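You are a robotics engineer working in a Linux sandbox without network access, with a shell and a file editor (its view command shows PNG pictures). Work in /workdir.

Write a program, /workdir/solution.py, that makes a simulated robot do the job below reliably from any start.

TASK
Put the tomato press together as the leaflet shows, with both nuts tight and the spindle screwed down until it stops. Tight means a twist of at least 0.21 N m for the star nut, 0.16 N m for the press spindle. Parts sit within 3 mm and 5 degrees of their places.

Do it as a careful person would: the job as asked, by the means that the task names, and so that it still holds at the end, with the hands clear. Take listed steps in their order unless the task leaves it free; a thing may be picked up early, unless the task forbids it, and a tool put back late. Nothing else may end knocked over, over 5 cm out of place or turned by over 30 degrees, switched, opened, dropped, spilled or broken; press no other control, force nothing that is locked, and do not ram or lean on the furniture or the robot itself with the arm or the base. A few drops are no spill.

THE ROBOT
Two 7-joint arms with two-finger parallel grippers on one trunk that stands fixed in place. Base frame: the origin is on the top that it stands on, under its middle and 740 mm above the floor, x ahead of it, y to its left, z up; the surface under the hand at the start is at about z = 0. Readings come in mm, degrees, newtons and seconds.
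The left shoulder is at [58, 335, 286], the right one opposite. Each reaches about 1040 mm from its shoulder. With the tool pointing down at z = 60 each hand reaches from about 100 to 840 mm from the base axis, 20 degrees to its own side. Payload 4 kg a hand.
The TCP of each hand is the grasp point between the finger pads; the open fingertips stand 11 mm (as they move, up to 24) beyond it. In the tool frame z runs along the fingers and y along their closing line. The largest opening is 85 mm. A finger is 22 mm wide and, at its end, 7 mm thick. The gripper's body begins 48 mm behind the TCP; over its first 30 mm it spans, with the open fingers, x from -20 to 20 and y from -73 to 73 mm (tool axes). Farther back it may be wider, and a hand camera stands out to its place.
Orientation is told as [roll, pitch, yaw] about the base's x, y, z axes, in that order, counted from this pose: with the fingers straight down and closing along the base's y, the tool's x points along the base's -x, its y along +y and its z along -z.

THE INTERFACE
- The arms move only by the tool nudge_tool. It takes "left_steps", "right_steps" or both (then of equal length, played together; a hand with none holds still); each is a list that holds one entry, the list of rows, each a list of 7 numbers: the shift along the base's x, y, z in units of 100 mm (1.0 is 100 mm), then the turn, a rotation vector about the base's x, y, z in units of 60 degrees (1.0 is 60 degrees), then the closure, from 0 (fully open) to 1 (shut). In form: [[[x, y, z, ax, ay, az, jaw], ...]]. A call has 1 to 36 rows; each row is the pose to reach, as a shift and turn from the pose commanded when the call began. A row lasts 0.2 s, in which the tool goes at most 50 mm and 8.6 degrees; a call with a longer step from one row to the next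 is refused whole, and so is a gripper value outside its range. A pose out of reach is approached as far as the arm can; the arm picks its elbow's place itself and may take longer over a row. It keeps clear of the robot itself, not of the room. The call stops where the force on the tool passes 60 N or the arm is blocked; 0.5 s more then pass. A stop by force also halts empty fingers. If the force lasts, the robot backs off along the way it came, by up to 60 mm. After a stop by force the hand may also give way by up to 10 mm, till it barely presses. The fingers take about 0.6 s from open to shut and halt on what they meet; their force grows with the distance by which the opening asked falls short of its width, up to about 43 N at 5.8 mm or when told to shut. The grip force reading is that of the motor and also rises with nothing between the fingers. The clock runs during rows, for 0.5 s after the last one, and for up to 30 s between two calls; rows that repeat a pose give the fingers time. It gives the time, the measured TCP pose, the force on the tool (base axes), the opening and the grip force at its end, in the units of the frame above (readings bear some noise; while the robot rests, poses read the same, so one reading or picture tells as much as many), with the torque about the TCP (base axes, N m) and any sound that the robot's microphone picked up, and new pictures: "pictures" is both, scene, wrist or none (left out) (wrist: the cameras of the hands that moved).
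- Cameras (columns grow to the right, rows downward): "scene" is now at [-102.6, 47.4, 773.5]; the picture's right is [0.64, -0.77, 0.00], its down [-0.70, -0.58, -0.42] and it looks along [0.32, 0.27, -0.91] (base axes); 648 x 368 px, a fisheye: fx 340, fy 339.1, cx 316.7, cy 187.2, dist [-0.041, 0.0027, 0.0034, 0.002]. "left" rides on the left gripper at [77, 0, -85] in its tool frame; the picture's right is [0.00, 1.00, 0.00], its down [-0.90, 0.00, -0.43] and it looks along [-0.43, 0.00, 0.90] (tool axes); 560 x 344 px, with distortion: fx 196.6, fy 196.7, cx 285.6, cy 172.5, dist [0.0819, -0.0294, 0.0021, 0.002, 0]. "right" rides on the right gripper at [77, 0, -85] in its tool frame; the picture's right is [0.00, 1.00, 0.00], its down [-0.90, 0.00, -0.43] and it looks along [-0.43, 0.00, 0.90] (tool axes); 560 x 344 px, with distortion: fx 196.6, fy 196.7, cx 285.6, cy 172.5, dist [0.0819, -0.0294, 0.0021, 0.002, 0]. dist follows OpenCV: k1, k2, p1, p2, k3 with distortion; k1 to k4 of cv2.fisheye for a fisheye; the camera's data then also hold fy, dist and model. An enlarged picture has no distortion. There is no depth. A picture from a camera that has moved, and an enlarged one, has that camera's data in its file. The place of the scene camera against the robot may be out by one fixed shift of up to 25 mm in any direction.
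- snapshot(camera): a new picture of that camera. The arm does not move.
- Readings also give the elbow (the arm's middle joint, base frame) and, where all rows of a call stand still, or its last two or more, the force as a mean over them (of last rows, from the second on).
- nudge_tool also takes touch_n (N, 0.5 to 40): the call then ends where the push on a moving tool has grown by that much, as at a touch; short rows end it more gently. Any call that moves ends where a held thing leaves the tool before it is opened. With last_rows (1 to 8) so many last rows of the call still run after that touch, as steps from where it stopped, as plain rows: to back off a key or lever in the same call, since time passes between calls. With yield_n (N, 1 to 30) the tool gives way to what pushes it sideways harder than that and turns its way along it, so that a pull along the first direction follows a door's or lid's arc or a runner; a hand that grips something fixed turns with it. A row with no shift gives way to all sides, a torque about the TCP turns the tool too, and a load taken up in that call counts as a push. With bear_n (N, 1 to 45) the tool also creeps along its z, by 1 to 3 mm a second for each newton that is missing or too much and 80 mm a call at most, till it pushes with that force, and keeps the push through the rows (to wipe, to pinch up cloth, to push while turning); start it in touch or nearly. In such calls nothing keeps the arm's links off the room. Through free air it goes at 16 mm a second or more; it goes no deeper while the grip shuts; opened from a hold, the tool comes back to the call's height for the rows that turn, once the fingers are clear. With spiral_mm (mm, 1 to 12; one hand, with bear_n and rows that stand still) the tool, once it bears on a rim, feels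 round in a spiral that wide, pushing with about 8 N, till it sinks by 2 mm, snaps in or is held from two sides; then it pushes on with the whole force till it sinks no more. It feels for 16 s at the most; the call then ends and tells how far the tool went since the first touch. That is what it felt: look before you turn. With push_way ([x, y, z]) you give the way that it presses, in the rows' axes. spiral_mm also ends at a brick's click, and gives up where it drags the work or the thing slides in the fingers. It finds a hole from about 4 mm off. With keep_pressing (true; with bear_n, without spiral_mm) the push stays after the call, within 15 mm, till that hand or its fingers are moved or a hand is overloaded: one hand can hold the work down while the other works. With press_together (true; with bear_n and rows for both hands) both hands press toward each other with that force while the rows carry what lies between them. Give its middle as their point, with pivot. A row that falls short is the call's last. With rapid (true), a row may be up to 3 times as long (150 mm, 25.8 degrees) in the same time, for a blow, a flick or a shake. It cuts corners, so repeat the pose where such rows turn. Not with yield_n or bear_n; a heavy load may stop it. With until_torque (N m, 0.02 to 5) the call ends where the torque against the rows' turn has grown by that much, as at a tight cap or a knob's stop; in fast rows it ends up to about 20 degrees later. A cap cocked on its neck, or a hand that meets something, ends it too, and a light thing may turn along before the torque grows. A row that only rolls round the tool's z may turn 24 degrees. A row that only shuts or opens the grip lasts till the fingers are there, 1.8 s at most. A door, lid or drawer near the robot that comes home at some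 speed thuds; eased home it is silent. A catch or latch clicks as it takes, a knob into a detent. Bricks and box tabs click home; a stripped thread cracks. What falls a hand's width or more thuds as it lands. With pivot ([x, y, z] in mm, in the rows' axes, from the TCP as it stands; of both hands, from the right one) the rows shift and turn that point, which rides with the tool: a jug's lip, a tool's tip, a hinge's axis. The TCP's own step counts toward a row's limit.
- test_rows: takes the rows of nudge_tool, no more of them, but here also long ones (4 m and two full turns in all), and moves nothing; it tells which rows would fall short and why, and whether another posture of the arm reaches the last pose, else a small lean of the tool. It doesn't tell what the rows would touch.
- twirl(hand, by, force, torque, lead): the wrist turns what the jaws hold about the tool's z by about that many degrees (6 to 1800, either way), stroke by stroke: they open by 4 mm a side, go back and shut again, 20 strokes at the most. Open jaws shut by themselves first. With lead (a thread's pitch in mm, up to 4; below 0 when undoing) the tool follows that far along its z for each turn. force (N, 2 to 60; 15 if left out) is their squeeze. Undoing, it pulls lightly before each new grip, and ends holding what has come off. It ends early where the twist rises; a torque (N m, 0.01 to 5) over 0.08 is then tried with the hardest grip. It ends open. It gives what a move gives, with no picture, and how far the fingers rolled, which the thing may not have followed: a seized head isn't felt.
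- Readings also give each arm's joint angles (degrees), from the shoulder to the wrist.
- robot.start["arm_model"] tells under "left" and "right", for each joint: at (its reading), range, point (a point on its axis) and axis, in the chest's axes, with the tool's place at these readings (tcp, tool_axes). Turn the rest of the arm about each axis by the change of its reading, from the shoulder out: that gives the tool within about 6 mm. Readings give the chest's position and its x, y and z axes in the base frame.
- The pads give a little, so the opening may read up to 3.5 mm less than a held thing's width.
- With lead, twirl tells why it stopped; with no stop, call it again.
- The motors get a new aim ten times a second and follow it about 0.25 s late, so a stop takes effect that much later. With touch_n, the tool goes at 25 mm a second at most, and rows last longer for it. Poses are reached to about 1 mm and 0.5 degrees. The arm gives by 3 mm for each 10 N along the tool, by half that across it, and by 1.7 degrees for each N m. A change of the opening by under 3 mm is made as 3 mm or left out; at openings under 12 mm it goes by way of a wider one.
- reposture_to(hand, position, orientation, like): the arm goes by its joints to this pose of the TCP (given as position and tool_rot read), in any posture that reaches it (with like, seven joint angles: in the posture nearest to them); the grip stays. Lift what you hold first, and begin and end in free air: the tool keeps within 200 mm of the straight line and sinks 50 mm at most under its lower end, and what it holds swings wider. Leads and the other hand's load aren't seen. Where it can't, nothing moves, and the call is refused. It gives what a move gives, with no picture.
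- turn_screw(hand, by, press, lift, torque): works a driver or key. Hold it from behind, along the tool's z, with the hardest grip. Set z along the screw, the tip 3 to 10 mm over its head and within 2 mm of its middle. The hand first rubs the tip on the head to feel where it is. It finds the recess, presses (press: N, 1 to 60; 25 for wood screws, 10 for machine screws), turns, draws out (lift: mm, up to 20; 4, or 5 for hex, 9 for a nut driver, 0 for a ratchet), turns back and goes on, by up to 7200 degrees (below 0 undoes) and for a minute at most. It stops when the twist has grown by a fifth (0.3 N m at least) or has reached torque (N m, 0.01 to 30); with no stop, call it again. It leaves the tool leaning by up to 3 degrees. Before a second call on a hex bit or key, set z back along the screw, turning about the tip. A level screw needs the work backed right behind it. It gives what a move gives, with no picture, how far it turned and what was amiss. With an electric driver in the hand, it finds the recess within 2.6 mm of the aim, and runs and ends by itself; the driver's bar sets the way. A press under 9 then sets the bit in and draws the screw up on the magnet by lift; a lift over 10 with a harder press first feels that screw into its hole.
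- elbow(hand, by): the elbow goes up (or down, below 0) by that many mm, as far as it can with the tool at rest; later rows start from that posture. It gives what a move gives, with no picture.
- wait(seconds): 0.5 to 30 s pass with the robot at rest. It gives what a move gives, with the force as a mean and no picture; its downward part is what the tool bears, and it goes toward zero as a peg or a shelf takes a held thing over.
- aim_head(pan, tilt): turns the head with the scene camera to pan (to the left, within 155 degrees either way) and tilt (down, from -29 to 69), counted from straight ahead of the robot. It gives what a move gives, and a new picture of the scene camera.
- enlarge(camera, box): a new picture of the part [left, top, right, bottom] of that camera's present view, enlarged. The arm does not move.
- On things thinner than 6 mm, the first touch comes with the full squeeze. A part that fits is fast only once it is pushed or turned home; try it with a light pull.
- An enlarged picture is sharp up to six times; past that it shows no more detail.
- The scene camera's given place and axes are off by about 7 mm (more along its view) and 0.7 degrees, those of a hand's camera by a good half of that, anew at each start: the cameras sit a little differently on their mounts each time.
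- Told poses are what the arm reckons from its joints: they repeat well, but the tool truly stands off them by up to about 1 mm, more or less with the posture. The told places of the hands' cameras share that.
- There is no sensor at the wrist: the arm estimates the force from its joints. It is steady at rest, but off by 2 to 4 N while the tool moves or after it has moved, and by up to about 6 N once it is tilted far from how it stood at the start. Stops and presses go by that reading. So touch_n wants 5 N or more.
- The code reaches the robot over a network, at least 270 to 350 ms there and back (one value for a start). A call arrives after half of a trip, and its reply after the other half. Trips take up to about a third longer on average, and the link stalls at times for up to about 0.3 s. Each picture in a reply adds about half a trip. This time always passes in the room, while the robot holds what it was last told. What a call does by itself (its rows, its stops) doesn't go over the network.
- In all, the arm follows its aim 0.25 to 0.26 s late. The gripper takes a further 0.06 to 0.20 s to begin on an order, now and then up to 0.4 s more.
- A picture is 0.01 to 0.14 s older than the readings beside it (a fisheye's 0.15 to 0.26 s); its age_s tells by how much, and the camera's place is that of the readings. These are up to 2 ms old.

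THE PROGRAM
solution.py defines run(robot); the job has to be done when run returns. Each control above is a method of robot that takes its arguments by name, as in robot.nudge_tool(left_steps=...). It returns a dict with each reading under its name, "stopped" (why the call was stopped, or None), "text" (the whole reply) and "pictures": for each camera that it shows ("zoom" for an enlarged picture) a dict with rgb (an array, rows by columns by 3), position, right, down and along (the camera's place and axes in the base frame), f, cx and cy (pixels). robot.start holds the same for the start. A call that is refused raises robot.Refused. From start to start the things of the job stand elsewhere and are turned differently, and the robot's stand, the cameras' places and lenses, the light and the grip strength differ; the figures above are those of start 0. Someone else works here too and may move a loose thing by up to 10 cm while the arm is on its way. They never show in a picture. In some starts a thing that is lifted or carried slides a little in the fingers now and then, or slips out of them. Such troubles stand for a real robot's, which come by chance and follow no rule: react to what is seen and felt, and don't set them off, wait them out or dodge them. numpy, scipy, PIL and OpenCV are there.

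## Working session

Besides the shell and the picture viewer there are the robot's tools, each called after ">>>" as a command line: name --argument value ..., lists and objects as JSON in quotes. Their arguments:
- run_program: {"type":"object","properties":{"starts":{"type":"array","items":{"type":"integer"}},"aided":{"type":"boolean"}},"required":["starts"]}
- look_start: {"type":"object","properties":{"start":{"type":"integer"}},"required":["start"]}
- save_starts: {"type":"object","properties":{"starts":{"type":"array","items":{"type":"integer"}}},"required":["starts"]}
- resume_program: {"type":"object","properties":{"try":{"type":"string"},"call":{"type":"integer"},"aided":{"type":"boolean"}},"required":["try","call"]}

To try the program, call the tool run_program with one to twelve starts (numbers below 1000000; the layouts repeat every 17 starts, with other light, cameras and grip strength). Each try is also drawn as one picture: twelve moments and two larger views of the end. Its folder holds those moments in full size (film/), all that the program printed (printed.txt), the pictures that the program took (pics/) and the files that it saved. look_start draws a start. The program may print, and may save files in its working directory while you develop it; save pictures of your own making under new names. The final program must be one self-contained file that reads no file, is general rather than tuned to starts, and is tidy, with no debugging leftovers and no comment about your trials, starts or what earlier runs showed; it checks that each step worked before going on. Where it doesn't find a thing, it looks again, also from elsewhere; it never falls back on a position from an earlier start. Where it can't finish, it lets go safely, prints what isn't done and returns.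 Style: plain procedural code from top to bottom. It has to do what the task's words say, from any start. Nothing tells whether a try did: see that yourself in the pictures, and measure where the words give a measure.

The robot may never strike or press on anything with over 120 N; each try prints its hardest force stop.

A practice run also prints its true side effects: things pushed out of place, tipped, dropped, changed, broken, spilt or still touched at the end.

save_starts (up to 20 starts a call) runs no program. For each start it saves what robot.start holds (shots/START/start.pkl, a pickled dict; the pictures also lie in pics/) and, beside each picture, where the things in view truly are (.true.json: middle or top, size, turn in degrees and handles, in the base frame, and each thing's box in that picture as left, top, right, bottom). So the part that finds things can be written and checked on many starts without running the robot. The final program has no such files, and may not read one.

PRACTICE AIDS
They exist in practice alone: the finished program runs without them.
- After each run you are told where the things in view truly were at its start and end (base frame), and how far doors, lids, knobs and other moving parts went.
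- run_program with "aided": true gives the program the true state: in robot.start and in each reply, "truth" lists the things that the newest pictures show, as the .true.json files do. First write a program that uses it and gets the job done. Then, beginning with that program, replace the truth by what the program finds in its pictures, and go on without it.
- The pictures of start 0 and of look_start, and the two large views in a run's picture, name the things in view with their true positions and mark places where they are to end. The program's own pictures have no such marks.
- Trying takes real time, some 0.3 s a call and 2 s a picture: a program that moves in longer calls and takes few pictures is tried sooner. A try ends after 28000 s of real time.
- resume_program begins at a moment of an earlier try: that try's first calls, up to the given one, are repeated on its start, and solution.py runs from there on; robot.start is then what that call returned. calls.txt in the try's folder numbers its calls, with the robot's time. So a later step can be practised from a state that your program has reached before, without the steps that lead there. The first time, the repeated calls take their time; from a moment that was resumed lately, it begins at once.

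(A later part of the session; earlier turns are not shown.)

```bash
cd /workdir && cat src/a_head.py src/b_shape.py src/c_see.py
```

```text
"""Put the tomato press together: plate, thrust block, ten staves, hoop, yoke, two nuts, spindle.

Lengths are in mm and angles in degrees. A pose is a 4x4 matrix in the robot's base frame.
"""
import functools

import cv2
import numpy as np
from scipy.spatial.transform import Rotation

cv2.setNumThreads(1)

S = {}  # everything that the program knows; filled in by run()

X, Y, Z = np.eye(3)
DOWN = np.diag([-1.0, 1.0, -1.0, 1.0])  # the tool with its fingers straight down


# ---------------------------------------------------------------- poses

def shift(x=0.0, y=0.0, z=0.0):
    pose = np.eye(4)
    pose[:3, 3] = x, y, z
    return pose


def turn(axis, degrees):
    return twist(np.r_[0, 0, 0, np.asarray(axis, float) * np.radians(degrees)])


def twist(six):
    """The pose with this shift and this rotation vector (radians)."""
    pose = shift(*six[:3])
    pose[:3, :3] = cv2.Rodrigues(np.array(six[3:], float))[0]
    return pose


def inv(pose):
    return np.linalg.inv(pose)


def apply(pose, points):
    """Points carried by one pose, or by each of a stack of poses."""
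    return points @ np.swapaxes(pose[..., :3, :3], -1, -2) + pose[..., None, :3, 3]


def unit(v):
    return v / np.maximum(np.linalg.norm(v, axis=-1, keepdims=True), 1e-9)


def rotvec(a, b):
    """The turn from pose a to pose b, about the base's axes, in degrees."""
    r = b[..., :3, :3] @ np.swapaxes(a[..., :3, :3], -1, -2)
    sine = np.stack([r[..., 2, 1] - r[..., 1, 2], r[..., 0, 2] - r[..., 2, 0], r[..., 1, 0] - r[..., 0, 1]], -1) / 2
    size = np.arctan2(np.linalg.norm(sine, axis=-1), (np.trace(r, axis1=-2, axis2=-1) - 1) / 2)
    return np.degrees(unit(sine + 2e-9 * Z) * size[..., None])


def distance(a, b):
    return np.linalg.norm(a[..., :3, 3] - b[..., :3, 3], axis=-1)


def angle(a, b):
    return np.linalg.norm(rotvec(a, b), axis=-1)


def lean(pose):
    """How far the pose's z axis is from plumb, up or down."""
    return np.degrees(np.arccos(np.minimum(np.abs(pose[..., 2, 2]), 1)))


def heading(v):
    return np.degrees(np.arctan2(v[..., 1], v[..., 0]))


def wrap(degrees):
    return (degrees + 180) % 360 - 180


def grid(*axes):
    return np.stack(np.meshgrid(*axes, indexing='ij'), -1).reshape(-1, len(axes)).astype(float)


def span(low, high, step):
    return np.linspace(low, high, int(np.ceil((high - low) / step)) + 1)


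def ring(radius, z=0.0, corners=32, phase=0.0):
    a = np.radians(phase + np.arange(corners) * 360 / corners)
    return np.c_[radius * np.cos(a), radius * np.sin(a), np.full(corners, float(z))]


# ---------------------------------------------------------------- shapes

TABLE, WOOD, BROWN, RED, DARK, PALE, OTHER = 1, 2, 4, 8, 16, 32, 64  # the colours that pictures are sorted into


def loft(low, high, round_=False, colour=None, edges='lsh'):
    """A convex solid between two polygons; edges names those that show: low, side, high."""
    low, high = np.array(low, float), np.array(high, float)
    middle = (low.mean(0) + high.mean(0)) / 2
    normals = np.cross(np.roll(high, -1, 0) - low, high - np.roll(low, -1, 0))
    caps = [np.cross(p - p.mean(0), np.roll(p, -1, 0) - p.mean(0)).sum(0) for p in (low, high)]
    normals, anchors = unit(np.vstack([normals, caps])), np.vstack([low, low[0], high[0]])
    normals *= np.sign(((anchors - middle) * normals).sum(1))[:, None]
    corners, offsets = np.vstack([low, high]), (normals * anchors).sum(1)
    return dict(low=low, high=high, normals=normals, offsets=offsets, planes=np.c_[normals, offsets].astype(np.float32),
                middle=middle, radius=np.linalg.norm(corners - middle, axis=1).max(), round=round_, colour=colour, edges=edges,
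                box=np.array([corners.min(0), corners.max(0)], np.float32)[..., None])


def oblong(x0, x1, y0, y1, z):
    return np.array([[x0, y0, z], [x1, y0, z], [x1, y1, z], [x0, y1, z]], float)


def cuboid(x0, x1, y0, y1, z0, z1, colour=None, edges='lsh'):
    return loft(oblong(x0, x1, y0, y1, z0), oblong(x0, x1, y0, y1, z1), False, colour, edges)


def drum(radius, z0, z1, colour=None, edges='lsh', x=0.0, corners=32):
    return loft(ring(radius, z0, corners) + x * X, ring(radius, z1, corners) + x * X, True, colour, edges)


def slab(profile, half_width, colour=None, edges='lsh'):
    """A solid with this outline in the x-z plane."""
    return loft(*[[(x, y, z) for x, z in profile] for y in (-half_width, half_width)], False, colour, edges)


def lobed(radius, depth, lobes, z):
    outline = ring(1.0, 0.0, 8 * lobes)
    return outline * (radius - depth * (1 - np.cos(np.arange(8 * lobes) * np.pi / 4)) / 2)[:, None] + z * Z


def inside(solid, points, margin=0.0):
    return (points @ solid['normals'].T - solid['offsets']).max(-1) < margin


def skin(solids, step):
    """Points all over these solids, about a step apart."""
    points = []
    for solid in solids:
        low, high = solid['low'], solid['high']
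        outlines = [low + part * (high - low) for part in span(0, 1, step / np.linalg.norm(high - low, axis=1).max())]
        for cap in (low, high):
            size = np.linalg.norm(cap - cap.mean(0), axis=1).mean()
            outlines += [cap + part * (cap.mean(0) - cap) for part in span(0, 1, 1.3 * step / size)[1:]]
        dense = np.vstack([low, high] + [a + span(0, 1, step / (np.linalg.norm(b - a) + 1e-6))[:, None] * (b - a)
                                         for outline in outlines for a, b in zip(outline, np.roll(outline, -1, 0))])
        points.append(dense[np.unique(np.round(dense / (0.8 * step)), axis=0, return_index=True)[1]])
    points = np.vstack(points)
    return points[~np.any([inside(solid, points, -0.5) for solid in solids], 0)]


def face_spots(solid):
    """Points on a solid's faces, well within their edges, each with its normal and colour."""
    low, high, normals = solid['low'], solid['high'], solid['normals']
    faces = [([low[i - 1], low[i], high[i], high[i - 1]], normals[i - 1]) for i in range(0, len(low), 3 if solid['round'] else 1)]
    spots = []
    for cap, normal in ((low, normals[-2]), (high, normals[-1])):
        if len(cap) == 4:
            faces.append((cap, normal))
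        else:
            spots += [(0.65 * corner + 0.35 * cap.mean(0), normal) for corner in cap[::1 + len(cap) // 16]]
    for (a, b, c, d), normal in faces:
        counts = [int(np.clip(np.linalg.norm(side) / 14, 1, 7)) for side in (b - a, d - a)]
        for u, v in grid(*[(np.arange(count) + 0.5) / count for count in counts]):
            spots.append(((1 - v) * (a + u * (b - a)) + v * (d + u * (c - d)), normal))
    return [(point, normal, solid['colour']) for point, normal in spots]


def make_shape(solids, lines=(), step=4.0, spots=(), most=999):
    """Solids with sample points on their edges.

    A line is a polygon with its face's normal, or with two if it shows only in outline; spots are (points, normal, colour).
    """
    segments, spots = [], [(point, normal, colour) for points, normal, colour in spots for point in points]
    for solid in solids:
        low, high, normals = solid['low'], solid['high'], solid['normals']
        for i in range(len(low)):
            j = (i + 1) % len(low)
            for kind, a, b, other in (('l', low[i], low[j], -2), ('h', high[i], high[j], -1), ('s', low[j], high[j], j)):
                if kind in solid['edges']:
                    segments.append((a, b, normals[i], normals[other], kind == 's' and solid['round']))
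        spots += [spot for spot in face_spots(solid) if spot[2] and not any(inside(other, spot[0] + spot[1]) for other in solids)]
    for polygon, *normals in lines:
        segments += [(a, b, normals[0], normals[-1], len(normals) > 1) for a, b in zip(polygon[:-1], polygon[1:])]
    rows = []
    for a, b, first, second, outline_only in segments:
        count = int(np.clip(round(np.linalg.norm(b - a) / step), 1, most))
        rows += [np.r_[a + (b - a) * (k + 0.5) / count, unit(b - a), first, second, outline_only] for k in range(count)]
    rows = np.array(rows).reshape(-1, 13)
    corners = np.vstack([solid[k] for solid in solids for k in ('low', 'high')])
    return dict(solids=solids, points=rows[:, :3], along=rows[:, 3:6], first=rows[:, 6:9], second=rows[:, 9:12],
                outline_only=rows[:, 12] > 0, corners=corners, middle=(corners.min(0) + corners.max(0)) / 2,
                radius=np.ptp(corners, axis=0).max() / 2, spots=np.array([spot[0] for spot in spots]),
                spot_normals=np.array([spot[1] for spot in spots]), spot_colours=np.array([spot[2] for spot in spots], np.uint8))


def closed(polygon):
    return np.vstack([polygon, polygon[:1]])


def hidden(solids, pose, eye, points):
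    """Which of the points these solids, at this pose, hide from the eye."""
    back = inv(pose)
    eye = apply(back, eye[None])[0]
    rays = apply(back, points) - eye
    ways = unit(rays)
    result = np.zeros(len(points), bool)
    for solid in solids:
        to_middle = solid['middle'] - eye
        near = np.flatnonzero(~result & (np.square(ways @ to_middle) > to_middle @ to_middle - solid['radius'] ** 2))
        if len(near):
            slope = rays[near] @ solid['normals'].T
            cut = (solid['offsets'] - 0.25 - solid['normals'] @ eye) / np.where(np.abs(slope) < 1e-9, 1e-9, slope)
            enter = np.where(slope < 0, cut, 0).max(1)
            result[near] = enter < np.where(slope >= 0, cut, 1).min(1).clip(max=1)
    return result


def fingertip(opening):
    """How far the fingertips stand beyond the TCP at this opening."""
    return np.sqrt(57.15 ** 2 - (opening / 2 - 5.3) ** 2) - 32.4


def hand_solids(opening, link_width=20):
    """Two pads with their backs, two links, the palm, then the body and what is mounted on it."""
    half, tip = opening / 2, fingertip(opening)
    knee = -64 - 27 * opening / 85
    link = [(half + 1, tip - 39), (half + 15, tip - 39), (half + 33, tip - 49), (max(70, half + 30), knee), (55, -98), (7, -89)]
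    pads, links = [], []
    for side in (1, -1):
        pads += [cuboid(-11, 11, side * half, side * (half + 7), tip - 37.5, tip),
                 cuboid(-11, 11, side * (half + 7), side * (half + 13.5), tip - 42, tip - 6.5)]
        links.append(loft(*[[(x, side * y, z) for y, z in link] for x in (-link_width, link_width)]))
    return pads + links + [cuboid(-20, 20, -25, 25, -100, -46), drum(40, -230, -98, corners=12),
                           cuboid(-56, -30, -15, 15, -123, -83), cuboid(35, 99, -15, 15, -120, -78),
                           cuboid(30, 86, -46, 46, -162, -122)]


@functools.cache
def hand_points(opening):
    """Points on the hand, and the room that each needs around it."""
    solids = hand_solids(opening)
    groups = [skin(solids[:4], 8.5), skin(solids[4:7], 18), skin(solids[7:], 30)]
    return np.vstack(groups), np.repeat([0.0, 2.0, 5.0], [len(group) for group in groups])

# ---------------------------------------------------------------- pictures

def project(view, points):
    """Pixels and depths of points."""
    local = (points - view['eye']) @ view['axes']
    depth = np.maximum(local[..., 2], 1.0)
    return local[..., :2] * (view['f'] / depth)[..., None] + view['centre'], depth


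def lookup(image, pixels):
    """The image's values at these pixels; zero outside of it."""
    flat = pixels.reshape(-1, 2).astype(np.float32)
    padded = np.zeros((len(flat) // 4096 + 1, 4096, 2), np.float32)
    padded.reshape(-1, 2)[:len(flat)] = flat
    values = cv2.remap(image, padded if len(flat) >= 4096 else padded[:, :len(flat) + 1], None, cv2.INTER_LINEAR)
    return values.reshape((-1,) + image.shape[2:])[:len(flat)].reshape(pixels.shape[:-1] + image.shape[2:])


def in_sight(view, points):
    """Which points lie within the picture and clear of the hand."""
    return lookup(view['open'], project(view, points)[0]) > 0


def tones(rgb):
    """Brightness, redness and yellowness, as logarithms, so that exposure and colour cast only shift them."""
    r, g, b = np.moveaxis(np.log(rgb.astype(np.float32) + 8), 2, 0)
    return np.dstack([(r + g + b) / 3, r - g, g - b])


def ground(view, pixels, z=0.0):
    """Where the rays through these pixels come down to the height z."""
    rays = np.c_[(pixels - view['centre']) / view['f'], np.ones(len(pixels))] @ view['axes'].T
    return view['eye'] + rays * np.minimum((view['eye'][2] - z) / np.maximum(-rays[:, 2:], 1e-3), 3000)


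def covered(view, blocks, grow=0):
    """The pixels that these blocks, each a list of solids with a pose, cover."""
    mask = np.zeros(view['tone'].shape[:2], np.uint8)
    for solids, pose in blocks:
        for solid in solids:
            corners = apply(pose, np.vstack([solid['low'], solid['high']]))
            depth = (corners - view['eye']) @ view['axes'][:, 2] - 8
            if depth.max() < 0:
                continue
            a, b = (v.ravel() for v in np.meshgrid(np.flatnonzero(depth >= 0), np.flatnonzero(depth < 0)))
            cuts = corners[a] + (depth[a] / (depth[a] - depth[b]))[:, None] * (corners[b] - corners[a])
            pixels = project(view, np.vstack([corners[depth >= 0], cuts]))[0]
            frame = oblong(-1, mask.shape[1], -1, mask.shape[0], 0)[:, :2].astype(np.float32)
            area, outline = cv2.intersectConvexConvex(cv2.convexHull(pixels.astype(np.float32)), frame)
            if area > 0:
                cv2.fillConvexPoly(mask, cv2.convexHull(np.round(outline * 4).astype(np.int32)), 1, shift=2)
    return cv2.dilate(mask, np.ones((2 * grow + 1,) * 2, np.uint8)) > 0


def grain(view, point):
    """The size of a pixel at this point."""
    return float(project(view, point)[1]) / view['f']


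def faces_shown(shape, pose, view):
    """For each edge sample of a shape, whether the first and the second face at it are turned to the camera."""
    rays = apply(inv(pose), view['eye'][None])[0] - shape['points']
    return [(rays * shape[k]).sum(1) > 0 for k in ('first', 'second')]


def shown_edges(shape, pose, view, others=(), samples=700):
    """The edge samples of a shape that face this view and that neither it nor the others hide."""
    first, second = faces_shown(shape, pose, view)
    points = apply(pose, shape['points'])
    index = np.flatnonzero(np.where(shape['outline_only'], first != second, first | second))
    index = index[np.linspace(0, len(index) - 1, min(samples, len(index))).astype(int)]
    for solids, place in [(shape['solids'], pose)] * (len(shape['solids']) > 1) + list(others):
        index = index[~hidden(solids, place, view['eye'], points[index])]
    return index


def find_edges(view, points, along, reach):
    """For edge samples: the pixel, its normal, how far off along it the picture has an edge, and how clear that is."""
    pixels, depth = project(view, points)
    step = project(view, points + along)[0] - pixels
    tangent = unit(step)
    normal = tangent[:, ::-1] * [1, -1]
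    size = int(np.clip(np.ceil(reach * view['f'] / np.median(depth)), 2, 30))
    offsets = np.arange(-size - 2, size + 3)
    strip = (pixels[:, None, None] + offsets[:, None, None] * normal[:, None, None]
             + np.array([-2.0, 0, 2])[:, None] * tangent[:, None, None])
    profile = lookup(view['tone'], strip.clip(0, np.array(view['tone'].shape[1::-1]) - 1)).mean(2)
    slope = np.linalg.norm(profile[:, 2:] - profile[:, :-2], axis=2)
    before, here, after = slope[:, :-2], slope[:, 1:-1], slope[:, 2:]
    clear = here / (here + 0.12) * ((here >= before) & (here >= after))
    best = (clear * np.exp(-0.8 * (offsets[2:-2] / size) ** 2)).argmax(1)
    a, b, c, clear = (v[np.arange(len(points)), best] for v in (before, here, after, clear))
    off = best - size + ((a - c) / np.minimum(2 * (a - 2 * b + c), -1e-6)).clip(-0.5, 0.5)
    clear = clear * (b > 0.045) * (np.linalg.norm(step, axis=1) * depth / view['f'] > 0.25)
    return pixels, normal, off, clear, depth


def fit(shape, pose, views, slack, others=(), reaches=(4, 3, 2, 1.2, 0.8), frame=np.eye(4)):
    """Move a shape till its edges lie on those in the views.

    slack says how far it may go along and about the three axes of a frame that rides with it (mm, degrees).
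    Its outline may swell a little besides, so that a thin thing's width doesn't decide how far off it is.
    Returns the pose and the share of its shown edges that the pictures bear out.
    """
    slack = np.r_[np.array(slack, float) * np.repeat([1, np.pi / 180], 3) + 1e-6, 0.3]
    total, support = np.zeros(7), 0.0
    for reach in reaches:
        rows, misses, weights, scales = [], [], [], []
        for view in views:
            index = shown_edges(shape, pose, view, others)
            index = index[in_sight(view, apply(pose, shape['points'][index]))]
            if len(index) < 4:
                continue
            local = shape['points'][index]
            pixels, normal, off, clear, depth = find_edges(view, apply(pose, local), shape['along'][index] @ pose[:3, :3].T, reach)
            sideways = np.c_[normal, -((pixels - view['centre']) * normal).sum(1) / view['f']] @ view['axes'].T @ (pose @ frame)[:3, :3]
            outward = (sideways * ((shape['first'] + shape['second'])[index] @ frame[:3, :3])).sum(1)
            swell = np.sign(outward) * np.not_equal(*faces_shown(shape, pose, view))[index]
            rows.append(np.c_[sideways, np.cross(apply(inv(frame), local), sideways), swell])
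            misses.append(off * depth / view['f'])
            weights.append(clear)
            scales.append(np.maximum(reach / 3, 0.5 * depth / view['f']))
        if not rows:
            return pose, 0.0
        rows, misses, weights, scales = (np.concatenate(v) for v in (rows, misses, weights, scales))
        step = np.zeros(7)
        for n in range(6):
            w = weights / (1 + ((misses - rows @ step) / (scales * (2 if n < 2 else 1))) ** 2) ** 2 / (2 * scales) ** 2
            step = np.linalg.solve((rows.T * w) @ rows + np.diag(slack ** -2), (rows.T * w) @ misses - total / slack ** 2)
        pose, total = pose @ frame @ twist(step[:6]) @ inv(frame), total + np.r_[step[:6], 0]
        support = np.mean((weights > 0.3) & (np.abs(misses - rows @ step) < np.maximum(min(0.7, reach), 2 * scales)))
    return pose, support



def edge_maps(view, slop):
    """For each of eight directions, how clear an edge that runs that way is within slop pixels."""
    if slop not in view:
        tone = cv2.GaussianBlur(view['tone'], (0, 0), 0.6)
        gx, gy = (cv2.Sobel(tone, cv2.CV_32F, a, 1 - a, scale=0.25) for a in (1, 0))
        across = np.arctan2(2 * (gx * gy).sum(2), (gx * gx - gy * gy).sum(2)) / 2
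        slope = np.sqrt((gx * gx + gy * gy).sum(2))
        clear = slope / (slope + 0.12) * (slope > 0.04)
        rows, columns = np.indices(slope.shape, np.float32)
        for side in (1, -1):
            clear *= slope >= cv2.remap(slope, columns + side * np.cos(across), rows + side * np.sin(across), cv2.INTER_LINEAR)
        maps = []
        for k in range(8):
            spread = best = (255 * clear * np.maximum(-np.cos(2 * across - k * np.pi / 4), 0) ** 3).astype(np.uint8)
            for n in range(1, slop + 1):
                spread = cv2.dilate(spread, cv2.getStructuringElement(cv2.MORPH_CROSS if n % 2 else cv2.MORPH_RECT, (3, 3)))
                best = np.maximum(best, cv2.convertScaleAbs(spread, alpha=1 - 0.6 * (n / (slop + 0.5)) ** 2))
            maps.append(best)
        view[slop] = np.array(maps)
    return view[slop]


def pixel_table(view, points, shifts):
    """Rows and columns of the points, moved by each of the shifts."""
    local = ((points - view['eye']) @ view['axes']).astype(np.float32) + (shifts @ view['axes']).astype(np.float32)[:, None]
    scale = np.float32(view['f']) / np.maximum(local[..., 2], 1)
    return tuple((local[..., k] * scale + np.float32(view['centre'][k] + 0.5)).clip(0, size - 1).astype(np.int32)
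                 for k, size in zip((1, 0), view['tone'].shape))


def edge_scores(shape, pose, shifts, view, slop, samples=64):
    """How well the view's edges bear out the shape at this pose, moved by each of the shifts, and how much of it shows."""
    index = shown_edges(shape, pose, view, samples=2 * samples)
    if len(index) < 4:
        return np.zeros(len(shifts)), np.zeros(len(shifts))
    index = index[np.linspace(0, len(index) - 1, min(samples, len(index))).astype(int)]
    points = apply(pose, shape['points'][index])
    way = project(view, points + shape['along'][index] @ pose[:3, :3].T)[0] - project(view, points)[0]
    rows, columns = pixel_table(view, points, shifts)
    shown = view['open'][rows, columns]
    clear = edge_maps(view, int(np.clip(round(slop), 1, 12)))[np.round(heading(way) / 22.5).astype(int) % 8, rows, columns]
    return (clear * shown).sum(1) / (255 * np.maximum(shown.sum(1), 1)), shown.mean(1)


def facing_spots(shape, pose, view):
    """The places and colours of those spots on a shape that face the camera."""
    eye = apply(inv(pose), view['eye'][None])[0]
    facing = (unit(eye - shape['spots']) * shape['spot_normals']).sum(1) > 0.2
    shaded = (shape['spot_colours'] == WOOD) & (shape['spot_normals'] @ pose[2, :3] < 0.5)
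    return apply(pose, shape['spots'][facing]), (shape['spot_colours'] | np.uint8(BROWN) * shaded)[facing]


def colour_scores(shape, pose, shifts, view):
    """The share of the shape's spots that have their colour in the view, for each of the shifts."""
    points, colours = facing_spots(shape, pose, view)
    rows, columns = pixel_table(view, points, shifts)
    shown = view['open'][rows, columns]
    return (((view['colour'][rows, columns] & colours) > 0) * shown).sum(1) / np.maximum(shown.sum(1), 1)
```

```bash
cd /workdir && cat src/d_arm.py src/e_parts.py src/g_look.py
```

```text
# ---------------------------------------------------------------- the arms

SIDE = {'left': 1, 'right': -1}
OTHER_HAND = {'left': 'right', 'right': 'left'}


def arm_foot(hand):
    return np.array(S['arm'][hand]['point'][0][:2])


@functools.cache
def joint_table(hand):
    """For each joint: its reading in the arm's model, a point on its axis, the axis, and that as a cross product."""
    model = S['arm'][hand]
    axes = unit(np.array(model['axis'], float))
    return [(at, np.array(point), axis, np.cross(np.eye(3), axis)) for at, point, axis in zip(model['at'], model['point'], axes)]


def forward(hand, q):
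    """Tool poses, joint places and joint axes for a stack of joint angles."""
    rot, move = np.eye(3) * np.ones((len(q), 1, 1)), S['chest']
    places, axes = np.zeros((2, len(q), 7, 3))
    for j, (at, point, axis, cross) in enumerate(joint_table(hand)):
        places[:, j], axes[:, j] = rot @ point + move, rot @ axis
        a = np.radians(q[:, j] - at)[:, None, None]
        rot = rot + rot @ (np.sin(a) * cross + (1 - np.cos(a)) * (cross @ cross))
        move = places[:, j] - rot @ point
    tool = np.eye(4) * np.ones((len(q), 1, 1))
    tool[:, :3, :3] = rot @ np.array(S['arm'][hand]['tool_axes']).T
    tool[:, :3, 3] = rot @ np.array(S['arm'][hand]['tcp']) + move
    return tool, places, axes


def solve(hand, goals, q, rounds):
    """Joint angles for the goals by least joint motion from q, as the arm itself finds them."""
    limits = np.array(S['arm'][hand]['range']) + [2, -2]
    limits[3, 0] = 14
    for n in range(rounds + 1):
        tool, places, axes = forward(hand, q)
        error = np.hstack([(goals[..., :3, 3] - tool[:, :3, 3]) / 300, np.radians(rotvec(tool, goals))])
        if n == rounds or np.abs(error).max() < 2e-4:
            return q, 300 * np.linalg.norm(error, axis=1), places
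        jac = np.concatenate([np.cross(axes, tool[:, None, :3, 3] - places) / 300, axes], 2)
        step = (jac @ np.linalg.solve(np.swapaxes(jac, 1, 2) @ jac + 5e-4 * np.eye(6), error[..., None]))[..., 0]
        step *= np.minimum(1, 0.4 / np.maximum(np.abs(step).max(1, keepdims=True), 1e-9))
        q = np.clip(q + np.degrees(step), limits[:, 0], limits[:, 1])


def tool_pose(hand):
    pose = shift(*S['read'][hand + '_position'])
    pose[:3, :3] = Rotation.from_euler('xyz', S['read'][hand + '_tool_rot'], degrees=True).as_matrix() @ DOWN[:3, :3]
    return pose


def joints(hand):
    return np.array(S['read'][hand + '_joint angles'], float)


def gap(hand):
    return S['read'][hand + '_finger_gap']


def force(hand):
    return np.array(S['read'][hand + '_wrist_force'], float)


def line(a, b, mm=46.0, degrees=8.0):
    """Poses along the straight way from a to b, without a itself."""
    rot = rotvec(a, b)
    count = int(max(1, np.ceil(distance(a, b) / mm), np.ceil(np.linalg.norm(rot) / degrees)))
    poses = []
    for part in np.arange(1, count + 1) / count:
        pose = twist(np.r_[0, 0, 0, np.radians(rot) * part]) @ a
        pose[:3, 3] = a[:3, 3] + part * (b[:3, 3] - a[:3, 3])
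        poses.append(pose)
    return poses



def command(name, **arguments):
    """Work one of the robot's controls. Returns why it stopped short or was refused, if so."""
    try:
        S['read'] = getattr(S['robot'], name)(**arguments)
    except S['robot'].Refused as refusal:
        log('  REFUSED', name, refusal)  #dev
        return str(refusal)
    if S['read']['stopped'] and 'as was asked' not in S['read']['stopped']: log('  STOPPED', name, S['read']['stopped'])  #dev
    if 'sound' in S['read']['text'] or 'heard' in S['read']['text']: log('  SOUND', S['read']['text'][-200:])  #dev
    return S['read']['stopped']


def play(hand, poses, **options):
    """Send the hand through these poses. Returns why it stopped short, if it did."""
    poses = np.array(poses)
    while len(poses):
        start = tool_pose(hand)
        rows = np.c_[(poses[:36, :3, 3] - start[:3, 3]) / 100, rotvec(start, poses[:36]) / 60]
        steps = np.diff(np.vstack([np.zeros(6), rows]), axis=0)
        allowed = (np.linalg.norm(steps[:, :3], axis=1) < 0.499) & (np.linalg.norm(steps[:, 3:], axis=1) < 0.143)
        count = np.r_[allowed, False].argmin()
        if not count:
            return 'the arm fell short'
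        rows = np.c_[rows[:count], np.full(count, S['jaw'][hand])]
        stopped = command('nudge_tool', **{hand + '_steps': [rows.tolist()]}, **options)
        if stopped:
            return stopped
        poses = poses[count:]
    return None


def aim_jaws(hand, opening):
    """The opening that the hand takes up during its next move."""
    S['jaw'][hand] = float(np.clip(1 - opening / 85, 0, 1))


def set_jaws(hand, opening):
    aim_jaws(hand, opening)
    play(hand, [tool_pose(hand)] * 2)


# ---------------------------------------------------------------- the things

FLOOR = 18.0  # the inside of the base, above the table
POCKET = 61.2  # from the base's middle to that of a pocket
POST = 135.0  # from the base's middle to a post
POST_TOP = 88.2
TABLE_DEPTH = 814.0
STRETCH = 1300.0  # the length of table, from the wall, that the press's parts are laid out on


def circle(radius, z, corners=16, x=0.0):
    return closed(ring(radius, z, corners) + x * X), Z


def base_shape():
    """x runs along the posts and the spout points along -y."""
    solids = [drum(92, 0, 32, None, '', corners=24), drum(72, 32, 42, None, '', corners=10),
              cuboid(-20, 20, -114, -88, 0, 31, None, '')]
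    lines = [(ring(radius, 32.3, 24, -75)[:-1], Z) for radius in (92.3, 87.7)] + [circle(73.7, 42.5, 10)]
    for k in range(10):
        outer, tab = np.array([[67.5, -18, 42.5], [67.5, 18, 42.5]]), closed(oblong(52, 54.9, -13.2, 13.2, 42.4))
        lines += [(apply(turn(Z, 18 + 36 * k), polygon), Z) for polygon in (outer, tab)]
    for side in (1, -1):
        solids += [cuboid(side * 92, side * 151, -22.4, 22.4, 0, 13.6, None, 'h'),
                   drum(9, 13.6, POST_TOP, None, 'sh', side * POST, 16), drum(3.9, POST_TOP, 112.1, None, 'sh', side * POST, 12)]
        lines.append((np.array([[side * 23.3, -87, 32.3], [side * 9.5, -113, 32.3]]), Z))
    tops = np.vstack([ring(80, 32.5, 16), ring(35, 42.5, 8), grid([-140, -110, 110, 140], [-14, 14], [14])])
    return make_shape(solids, lines, spots=[(tops, Z, RED)])


def yoke_shape():
    solids, lines = [drum(15.8, 39, 64, RED, corners=24)], [circle(7.7, 64)]
    for side in (1, -1):
        solids += [cuboid(side * 96, side * 150, -13.1, 13.1, 0, 11.8, RED),
                   slab([(side * x, z) for x, z in ((84, 0), (98, 0), (88, 49), (78, 55.5), (78, 40))], 11.3, RED),
                   slab([(side * x, z) for x, z in ((10, 40), (78, 40), (78, 55.5), (10, 59.8))], 11.3, RED, 'lh')]
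        lines.append(circle(4.3, 11.8, 12, side * POST))
    return make_shape(solids, lines, 3)


def hoop_shape():
    """Segments of a ring; only the round edges show."""
    outer, inner = closed(ring(74.3, 0, 24)), closed(ring(55.5, 0, 24))
    sections = [np.array([a + 12 * Z, b, b + 16 * Z, a + 16 * Z]) for a, b in zip(inner, outer)]
    shape = make_shape([drum(74, 0, 16, corners=48)], [circle(55.5, 16, 48)], spots=[(ring(65, 16, 20), Z, PALE | DARK)])
    return dict(shape, solids=[loft(a, b) for a, b in zip(sections[:-1], sections[1:])])


def stave_shape():
    """x runs across its width and z along its length. The ends are tapered, from shoulders that show only faintly."""
    body = cuboid(-16, 16, -5, 5, -46, 46, WOOD, 's')
    ends = [loft(oblong(-16, 16, -5, 5, side * 46), oblong(-14.2, 14.2, -3.2, 3.2, side * 50), edges='sh') for side in (1, -1)]
    lines = []
    for end in ends:
        for (a, b), flat, taper in zip(zip(end['low'], np.roll(end['low'], -1, 0)), body['normals'], end['normals']):
            lines += [(np.array([a, b]), flat, taper), (np.array([0.64 * a + 0.36 * b, 0.36 * a + 0.64 * b]), flat)]
    return dict(make_shape([body] + ends, lines, 1.0, most=22), solids=[cuboid(-15.9, 15.9, -4.9, 4.9, -48, 48)])


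def rack_shape():
    slots = [(closed(oblong(x - 17.2, x + 17.2, y - 6, y + 6, 26)), Z) for x, y in grid(span(-96, 96, 48), [-30, 30])]
    return make_shape([cuboid(-121.7, 121.7, -48, 48, 0, 26, BROWN)], slots)


def leaflet_shape():
    """The board leans back along x from its front edge."""
    board = np.array([[0, -210, 1], [0, 210, 1], [143, 210, 265], [143, -210, 265.0]])
    margin = np.array([[143 * part, y, 265 * part] for part, y in grid([0.06, 0.35, 0.65, 0.94], [-195, -105, 0, 105, 195])])
    return make_shape([slab([(-3, 0), (195, 0), (146, 280)], 213, None, '')], [(closed(board), Z)], 8, [(margin, Z, PALE | DARK)])


def room_shape():
    """From the table's rear corner at the wall: x runs to the railing and y into the wall."""
    outline = oblong(0, TABLE_DEPTH, -1900, 0, 0)[[0, 3, 2, 1]]
    wall, railing = cuboid(-1500, 1500, 0, 900, -100, 2000, None, ''), cuboid(TABLE_DEPTH + 15, TABLE_DEPTH + 200, -3000, 0, -100, 320, None, '')
    return make_shape([wall, railing], [(outline + 0.5 * Z, Z)], 20)


def trunk_shape():
    mast = loft(oblong(-45, 25, -18, 18, 110), oblong(-190, -50, -25, 25, 850))
    return make_shape([drum(54, 0, 85, corners=16), cuboid(-125, 72, -33, 33, 80, 115), mast], step=500)


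def finger_marks():
    """Edges of the open gripper that its own camera sees."""
    marks = [[[11, 44, 6], [11, 44, -26.5], [11, 49.1, -26.5], [11, 49.1, 7.3], [11, 44, 7.3]],
             [[-11, 42.6, 6], [-11, 42.6, -20]], [[7, 42.6, 11.1], [-6, 42.6, 11.1]],
             [[11, 0, -51], [11, 7.8, -48.9], [11, 15.1, -48.9], [11, 15.1, -51.4]],
             closed(ring(1.33, 0, 8))[:, [2, 0, 1]] + [11, 33.7, -53.5]]
    return make_shape([cuboid(-1, 1, -1, 1, -200, -199, None, '')],
                      [(np.array(mark, float) * [1, side, 1], X) for mark in marks for side in (1, -1)], 1.5)


SHAPES = dict(
    base=base_shape(), yoke=yoke_shape(), hoop=hoop_shape(), stave=stave_shape(), rack=rack_shape(),
    leaflet=leaflet_shape(), room=room_shape(), trunk=trunk_shape(), column=make_shape([drum(47, 0, 300, corners=12)], step=500),
    plate=make_shape([drum(50.5, 0, 12.2, WOOD), drum(16, 12.2, 55, WOOD), drum(6, 55, 66, None, 'ls', corners=16)],
                     [circle(4.5, 68)], 2.5),
    block=make_shape([drum(20, 0, 43, WOOD), drum(17, 43, 44.8, PALE | DARK, 'h')], step=2),
    holder=make_shape([drum(30, 0, 35, BROWN)], [circle(7.5, 35)], 3),
    nut=make_shape([drum(8.5, 0, 8, None, 'ls', corners=16), drum(14.3, 8, 22, DARK)], [circle(3.9, 22, 12)], 1.5),
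    spindle=make_shape([drum(6, 0, 50, None, 'ls', corners=16), drum(10, 50, 57.4, None, '', corners=12),
                        drum(25.7, 57.4, 71.4, DARK), drum(23, 71.4, 74, DARK, 'h')], step=2))


def resting(kind, rotation, support=0.0):
    """The pose of a thing so turned, with its middle over the origin and its lowest point at the support's height."""
    middle = apply(rotation, SHAPES[kind]['middle'][None])[0]
    return shift(-middle[0], -middle[1], support - apply(rotation, SHAPES[kind]['corners'])[:, 2].min()) @ rotation


# for each kind: a colour that it shows at a point, and the turn after which it looks the same
SIGNS = dict(base=(RED, (80, 0, 32), 360), yoke=(RED, (40, 0, 55), 180), rack=(BROWN, (0, 0, 26), 180),
             plate=(WOOD, (0, 0, 12), 0), hoop=(PALE | DARK, (65, 0, 16), 0), block=(WOOD | PALE, (0, 0, 30), 0),
             holder=(BROWN, (17, 0, 35), 0), spindle=(DARK, (0, 0, 64), 360), nut=(DARK, (0, 0, 15), 0),
             stave=(WOOD, (0, 0, 0), 180))
# the ways a kind may rest, if not just upright on the table: its tilt about x and the height of its support
LYING = 71.6
RESTS = dict(spindle=[(LYING, 0), (0, 4)], stave=[(90, 0), (90, 12), (90, 26), (0, 0)])
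COUNTS = dict(base=1, yoke=1, rack=1, plate=1, hoop=1, block=1, holder=1, spindle=1, nut=2, stave=10)

PARTS = ('plate', 'block', 'stave', 'hoop', 'yoke', 'nut', 'spindle')

MAP_SIZE = 420  # the table's map, in cells of 5 mm
CELLS = grid(np.arange(MAP_SIZE) * 5 - 700, np.arange(MAP_SIZE) * 5 - 700, [0])

ENTRY = dict(plate=23, block=13, stave=23, hoop=12, yoke=24, nut=3, spindle=3)  # how far over its seat a part first meets the press
THREADS = dict(nut=(1.25, 0.32, POST_TOP + 12), spindle=(3.0, 0.26, FLOOR + 102))  # pitch, twist (N m) and the height in the end


def seats_for(kind, place=0):
    """The poses, in the base's frame, that a part may have in the press; place tells which pocket or post."""
    if kind == 'stave':
        return np.array([turn(Z, 18 + 36 * place) @ shift(POCKET, 0, FLOOR + 50) @ turn(Z, yaw) @ turn(X, tilt)
                         for yaw, tilt in grid([90, 270], [0, 180])])
    x, z = dict(plate=(0, FLOOR), block=(0, FLOOR + 57), hoop=(0, FLOOR + 88), yoke=(0, POST_TOP),
                nut=(POST * (1 - 2 * place), 109), spindle=(0, POST_TOP + 62))[kind]
    return np.array([shift(x, 0, z) @ turn(Z, yaw) for yaw in range(0, 360, 180 if kind == 'yoke' else 15)])


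# ---------------------------------------------------------------- looking

def camera_pose(picture):
    pose = shift(*picture['position'])
    pose[:3, :3] = np.array([picture['right'], picture['down'], picture['along']]).T
    return pose


def make_view(hand, tool, picture, opening):
    """A picture with its camera's place; 'open' marks the pixels that the hand leaves free."""
    camera = tool @ S['camera'][hand]
    view = dict(eye=camera[:3, 3], axes=camera[:3, :3], f=picture['f'], centre=np.array([picture['cx'], picture['cy']]) - 0.5,
                tone=tones(picture['rgb']), tool=tool, hand=hand)
    view['rgb'] = picture['rgb']  #dev
    view['open'] = np.pad(np.ones(np.array(picture['rgb'].shape[:2]) - 4, np.uint8), 2)
    if opening is not None:
        view['open'] &= ~covered(view, [(hand_solids(opening, 15)[:7] + [cuboid(0, 38, -24, 24, -100, -66)], tool)], 2)
    return view


def look(hand, points=None):
    """A view from the hand's camera, enlarged so far that it still holds these points."""
    lens = S['robot'].start['pictures'][hand]
    size = np.array(lens['rgb'].shape[1::-1])
    low, high = np.zeros(2), size
    if points is not None:
        local = apply(inv(tool_pose(hand) @ S['camera'][hand]), points)
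        pixels = (1.03 * lens['f'] * local[:, :2] / np.maximum(local[:, 2:], 1) + [lens['cx'], lens['cy']]).clip(0, size)
        half = size / 2 * np.clip(((np.ptp(pixels, axis=0) + 8) / size).max(), 1 / 6, 1)
        middle = ((pixels.min(0) + pixels.max(0)) / 2).clip(half, size - half)
        low, high = middle - half, middle + half
    reply = S['robot'].enlarge(camera=hand, box=np.round(np.r_[low, high]).astype(int).tolist())
    for thing in filter(None, S['held'].values()):
        thing['pose'] = tool_pose(thing['hand']) @ thing['grip']
    keep(hand, reply)  #dev
    return make_view(hand, tool_pose(hand), reply['pictures']['zoom'], gap(hand))


def true_camera(hand, picture):
    """Where the camera sits on the tool, from a picture of the open fingers."""
    view, marks = make_view(hand, tool_pose(hand), picture, None), finger_marks()
    shifts = grid(*[span(-14, 14, 0.9)] * 3)
    best = shifts[edge_scores(marks, view['tool'], shifts @ view['tool'][:3, :3].T, view, 3, 200)[0].argmax()]
    seen, support = fit(marks, view['tool'] @ shift(*best), [view], [2, 2, 2, 0.15, 0.15, 0.15], reaches=(1, 0.7, 0.5, 0.4))
    return inv(seen) @ view['tool'] @ S['camera'][hand], support
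```

```bash
cd /workdir && cat src/f_move.py
```

```text
# ---------------------------------------------------------------- room to move

def bounds(thing):
    """The corners of the box round a thing, and the inverse of its pose."""
    if thing.get('bounds', [None])[0] is not thing['pose']:
        corners = apply(thing['pose'], SHAPES[thing['kind']]['corners']).astype(np.float32)
        thing['bounds'] = thing['pose'], corners.min(0), corners.max(0), inv(thing['pose']).astype(np.float32)
    return thing['bounds'][1:]


def room_at(points, skip=(), most=20):
    """How far points are from the nearest thing on the table, up to the most."""
    flat = np.ascontiguousarray(points.reshape(-1, 3).T, np.float32)
    room = np.full(flat.shape[1], most, np.float32)
    low, high = flat.min(1) - most, flat.max(1) + most
    for thing in S['things']:
        first, last, back = bounds(thing)
        if (first > high).any() or (last < low).any() or thing.get('hand') or any(thing is other for other in skip):
            continue
        near = np.flatnonzero(((flat > first[:, None] - most) & (flat < last[:, None] + most)).all(0))
        local = back[:3, :3] @ flat[:, near] + back[:3, 3:]
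        for solid in SHAPES[thing['kind']]['solids'] if len(near) else []:
            close = np.flatnonzero(((local > solid['box'][0] - most) & (local < solid['box'][1] + most)).all(0))
            apart = (solid['planes'][:, :3] @ local[:, close] - solid['planes'][:, 3:]).max(0)
            room[near[close]] = np.minimum(room[near[close]], apart)
    return room.reshape(points.shape[:-1])


def clutter_room(points):
    """How far points are from the low things of no known kind."""
    cells = (points[..., 1::-1] - CELLS[0, :2]) / 5
    return np.maximum(lookup(S['clutter'], cells), points[..., 2] - 25)


def from_rod(points, a, b):
    """How far points are from the straight line between a and b."""
    along = (((points - a) * (b - a)).sum(-1) / np.square(b - a).sum(-1)).clip(0, 1)
    return np.linalg.norm(points - a - along[..., None] * (b - a), axis=-1)


def note_rest(hand):
    """Note where an arm's links are while it waits."""
    tool, places, _ = forward(hand, joints(hand)[None])
    S['rods'][hand] = [(places[0, 1], places[0, 3], 55), (places[0, 3], places[0, 5], 55), (places[0, 5], tool[0, :3, 3], 90)]


def room_from_robot(points, hand):
    """How far points are from the other arm, where it last came to rest."""
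    rods = S['rods'][OTHER_HAND[hand]]
    flat = np.ascontiguousarray(points.reshape(-1, 3).T)
    low, high = flat.min(1) - 130, flat.max(1) + 130
    return np.min([np.full(points.shape[:-1], 99.0)]
                  + [from_rod(points, a, b) - radius for a, b, radius in rods
                     if (np.maximum(a, b) > low).all() and (np.minimum(a, b) < high).all()], 0)


def hand_room(hand, poses, opening, skip=()):
    """The least room around the hand at each of these poses."""
    points, needs = hand_points(int(round(opening)))
    points = apply(poses, points)
    room = np.minimum(room_at(points, skip, 23), clutter_room(points))
    room = np.minimum(room, room_from_robot(points[:, ::3], hand).min(1)[:, None]) - needs
    return np.minimum(room.min(1), np.where(needs > 0, points[..., 2] + 2, 99).min(1))


@functools.cache
def thing_points(kind):
    return skin(SHAPES[kind]['solids'], 9)


def load_room(hand, thing, poses, skip=()):
    """The least room around a carried thing at each of these poses of it."""
    points = apply(poses, thing_points(thing['kind']))
    return np.minimum(room_at(points, [thing, *skip]), room_from_robot(points, hand)).min(1)


def arm_room(hand, places):
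    """The least room around the arm's links, for a stack of joint places."""
    parts = span(0, 1, 0.125)[:, None]
    links = [places[:, None, a] + parts * (places[:, None, b] - places[:, None, a]) for a, b in ((1, 3), (3, 5), (5, 6))]
    points = np.concatenate(links, 1)
    own = [thing for thing in S['things'] if thing.get('arm') == hand]
    room = np.minimum(np.minimum(room_at(points, own, 80), points[..., 2]), room_from_robot(points, hand))
    column = from_rod(links[2], np.r_[arm_foot(hand), 0], np.r_[arm_foot(hand), 300]) - 47
    return np.minimum(room.min(1), column.min(1)) - 50


# ---------------------------------------------------------------- travel

SAFE_HEIGHT = 128.0  # above all that may stand loose on the table


def to_polar(hand, poses):
    """Bearing and distance from the arm's foot, height, the fingers' lean (two parts) and the roll about them."""
    out = poses[..., :2, 3] - arm_foot(hand)
    bearing = heading(out)
    local = Rotation.from_rotvec(-bearing[..., None] * Z, degrees=True).as_matrix() @ poses[..., :3, :3]
    swing = unit(np.cross(-Z, local[..., 2])) * np.degrees(np.arccos(-local[..., 2, 2:].clip(-1, 1)))
    upright = Rotation.from_rotvec(-swing, degrees=True).as_matrix() @ local
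    return np.stack([bearing, np.linalg.norm(out, axis=-1), poses[..., 2, 3], swing[..., 0], swing[..., 1],
                     heading(upright[..., 0])], -1)


def from_polar(hand, polar):
    """The poses for a stack of such figures; at no roll the camera is on the outer side."""
    polar = np.array(polar, float)
    turns = [polar[:, :1] * Z, polar[:, 3:6] * [1, 1, 0], (polar[:, 5:] + 180) * Z]
    bearing, swing, roll = (Rotation.from_rotvec(t, degrees=True).as_matrix() for t in turns)
    poses = np.tile(np.eye(4), (len(polar), 1, 1))
    poses[:, :3, :3] = bearing @ swing @ roll @ DOWN[:3, :3]
    poses[:, :3, 3] = np.r_[arm_foot(hand), 0] + bearing[:, :, 0] * polar[:, 1:2] + polar[:, 2:3] * Z
    return poses


def postures(hand, poses):
    """Elbow-up joint angles for these poses, and what each costs; a pose out of reach costs 999."""
    polar = to_polar(hand, poses)
    q = np.tile([0.0, 30, 0, 90, 0, 60, 0], (len(poses), 1))
    q[:, 0], q[:, 6] = -SIDE[hand] * polar[:, 0], -SIDE[hand] * polar[:, 5].clip(-150, 150)
    q, miss, places = solve(hand, poses, q, 14)
    limits = np.array(S['arm'][hand]['range'], float)
    limits[5, 0] = 0
    spare = np.minimum(q - limits[:, 0], limits[:, 1] - q)
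    room = arm_room(hand, places)
    cost = np.maximum(0, 1 - spare / [20, 20, 100, 30, 60, 20, 25]).sum(1) + np.maximum(0, 1 - room / 25)
    return q, np.where((miss < 0.5) & (spare > [4, 4, 4, 2.2, 4, 4, 4]).all(1) & (room > 4), cost, 999)


def follows(hand, poses, q):
    """The joint angles after these poses if the arm can follow them from q, else None."""
    q, trail = q[None], []
    for pose in poses:
        q, miss, places = solve(hand, pose, q, 4)
        if miss[0] > 1.5:
            return None
        trail.append(places[0])
    return q[0] if not trail or arm_room(hand, np.array(trail)).min() > 0 else None


def way_room(hand, poses):
    """The least room around the hand and its load at each pose."""
    room = np.minimum(hand_room(hand, poses, max(gap(hand), 85 * (1 - S['jaw'][hand]))), poses[:, 2, 3] - 20)
    thing = S['held'][hand]
    if thing:
        carried = poses @ thing['grip']
        room = np.min([room, load_room(hand, thing, carried), apply(carried, SHAPES[thing['kind']]['corners'])[..., 2].min(1)], 0)
    return room


def is_clear(hand, poses, growth=0.25):
    """Whether the hand has room on this way; it needs less near the ends if it is tight there."""
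    room = way_room(hand, poses)
    needs = [min(room[end], 6) - 2 + growth * (distance(poses, poses[end]) + angle(poses, poses[end])) for end in (0, -1)]
    return (room >= np.minimum(np.minimum(*needs), 16)).all()


def lowest(hand, tool):
    """The height of the lowest point of the hand and its load."""
    points, thing = hand_points(int(round(gap(hand))))[0], S['held'][hand]
    if thing:
        points = np.vstack([points, apply(thing['grip'], SHAPES[thing['kind']]['corners'])])
    return apply(tool, points)[:, 2].min()


def eased(fine):
    """Rows along these closely spaced poses that start and end gently."""
    length = np.r_[0, np.cumsum(np.maximum(distance(fine[:-1], fine[1:]) / 43, angle(fine[:-1], fine[1:]) / 7.2))]
    steps = np.r_[0.4, np.ones(max(0, int(np.ceil(length[-1] - 1.25)))), 0.6, 0.25]
    index = np.interp(np.cumsum(steps) / steps.sum() * length[-1], length, np.arange(len(fine)))
    return list(fine[np.round(index).astype(int)]) if length[-1] > 0.005 else []


def way_up(hand, pose, q, height):
    """The end of a straight way up from this pose, with nothing lower than the height, and the joint angles there; or None."""
    rise = max(0.0, height - lowest(hand, pose))
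    outward, back = unit(pose[:3, 3] * [1, 1, 0] - np.r_[arm_foot(hand), 0]), -pose[:3, 2] * [1, 1, 0]
    across = np.cross(Z, outward)
    for aside in (0 * X, back, -0.5 * outward, 0.5 * outward, 0.6 * across, -0.6 * across, 2 * back, -1.2 * outward, 1.2 * outward):
        top = shift(*rise * (Z + aside)) @ pose
        poses = np.array([pose] + line(pose, top, 20))
        angles = follows(hand, poses, q)
        if angles is not None and is_clear(hand, poses, 0):
            return top, angles
    return None


def way_by_rows(hand, start, goal, q, like, heights):
    """The shortest clear way round the arm's foot, at one of the heights, that ends near a posture; or None."""
    first, last = to_polar(hand, start), to_polar(hand, goal)
    last[5] += 360 * np.round((first[5] - SIDE[hand] * (like[6] - q[6]) - last[5]) / 360)
    for height in heights:
        stops = [first] + [np.r_[end[:2], height, end[3:]] for end in (first, last) if height] + [last]
        poses = [pose for a, b in zip(stops[:-1], stops[1:]) for pose in eased(from_polar(hand, a + span(0, 1, 0.002)[:, None] * (b - a)))]
        if is_clear(hand, np.array([start] + poses + [goal])):
            angles = follows(hand, poses, q)
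            if angles is not None and np.abs(angles - like)[[1, 3, 5]].max() < 8 and np.abs(angles - like).max() < 40:
                return poses
    return None


def way_by_joints(hand, start, goal):
    """Postures that lead from one to another, if need be by way of a raised or a folded arm; or None."""
    stops = [[None] + [np.r_[-SIDE[hand] * to_polar(hand, forward(hand, q[None])[0][0])[0], middle, q[6]]
                       for middle in ([-2, 0, 84, 0, 88], [-24, 0, 112, 0, 92])] for q in (start, goal)]
    ways = [[q for q in (start, first, last, goal) if q is not None] for first in stops[0] for last in stops[1]]
    for way in sorted(ways, key=lambda way: np.abs(np.diff(way, axis=0)).max(1).sum()):
        legs = list(zip(way[:-1], way[1:]))
        tools, places, _ = forward(hand, np.vstack([np.linspace(a, b, 2 + int(np.abs(b - a).max() / 3)) for a, b in legs]))
        if is_clear(hand, tools) and arm_room(hand, places).min() > 0:
            return [q for a, b in legs for q in np.linspace(a, b, 2 + int(np.abs(b - a)[:6].max() / 60))[1:]]
    return None


def reposture(hand, q):
    """Move the arm by its joints. Returns whether it got there."""
    pose = forward(hand, q[None])[0][0]
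    orientation = Rotation.from_matrix(pose[:3, :3] @ DOWN[:3, :3]).as_euler('xyz', degrees=True)
    return not command('reposture_to', hand=hand, position=pose[:3, 3].tolist(), orientation=orientation.tolist(), like=q.tolist())


def straight(a, b):
    return eased(np.array([a] + line(a, b, 1, 0.2)))


def travel(hand, goal, like=None):
    """Take the hand to the goal through free air, to end near a posture. Returns whether it got there."""
    start = tool_pose(hand)
    like = postures(hand, goal[None])[0][0] if like is None else like
    poses = way_by_rows(hand, start, goal, joints(hand), like, [None])
    if poses is None:
        up, down = way_up(hand, start, joints(hand), SAFE_HEIGHT), way_up(hand, goal, like, SAFE_HEIGHT)
        if not up:
            draw_back(hand)
        if not up or not down:
            log('  no way', 'up' if not up else 'down', to_polar(hand, start), to_polar(hand, goal))  #dev
            return False
        top = max(up[0][2, 3], down[0][2, 3])
        across = way_by_rows(hand, up[0], down[0], up[1], down[1], [None, top] + [z for z in (200, 270, 350, 430) if z > top + 20])
        if across is None:
            stops = way_by_joints(hand, up[1], down[1])
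            log('  by joints', stops and len(stops), joints(hand).round(), like.round())  #dev
            if not stops or play(hand, straight(start, up[0])) or not all(reposture(hand, q) for q in stops):
                return False
            poses = straight(tool_pose(hand), goal)
        else:
            poses = straight(start, up[0]) + across + straight(down[0], goal)
    return not play(hand, poses) and distance(tool_pose(hand), goal) < 6


def go_over(hand, tool, height, back=0.0):
    """Travel to above this pose of the tool, drawn back along the fingers, with nothing lower than the height."""
    near = tool @ shift(0, 0, -back)
    q = follows(hand, line(tool, near), postures(hand, tool[None])[0][0])
    top = q is not None and way_up(hand, near, q, height)
    return bool(top) and travel(hand, *top)
```

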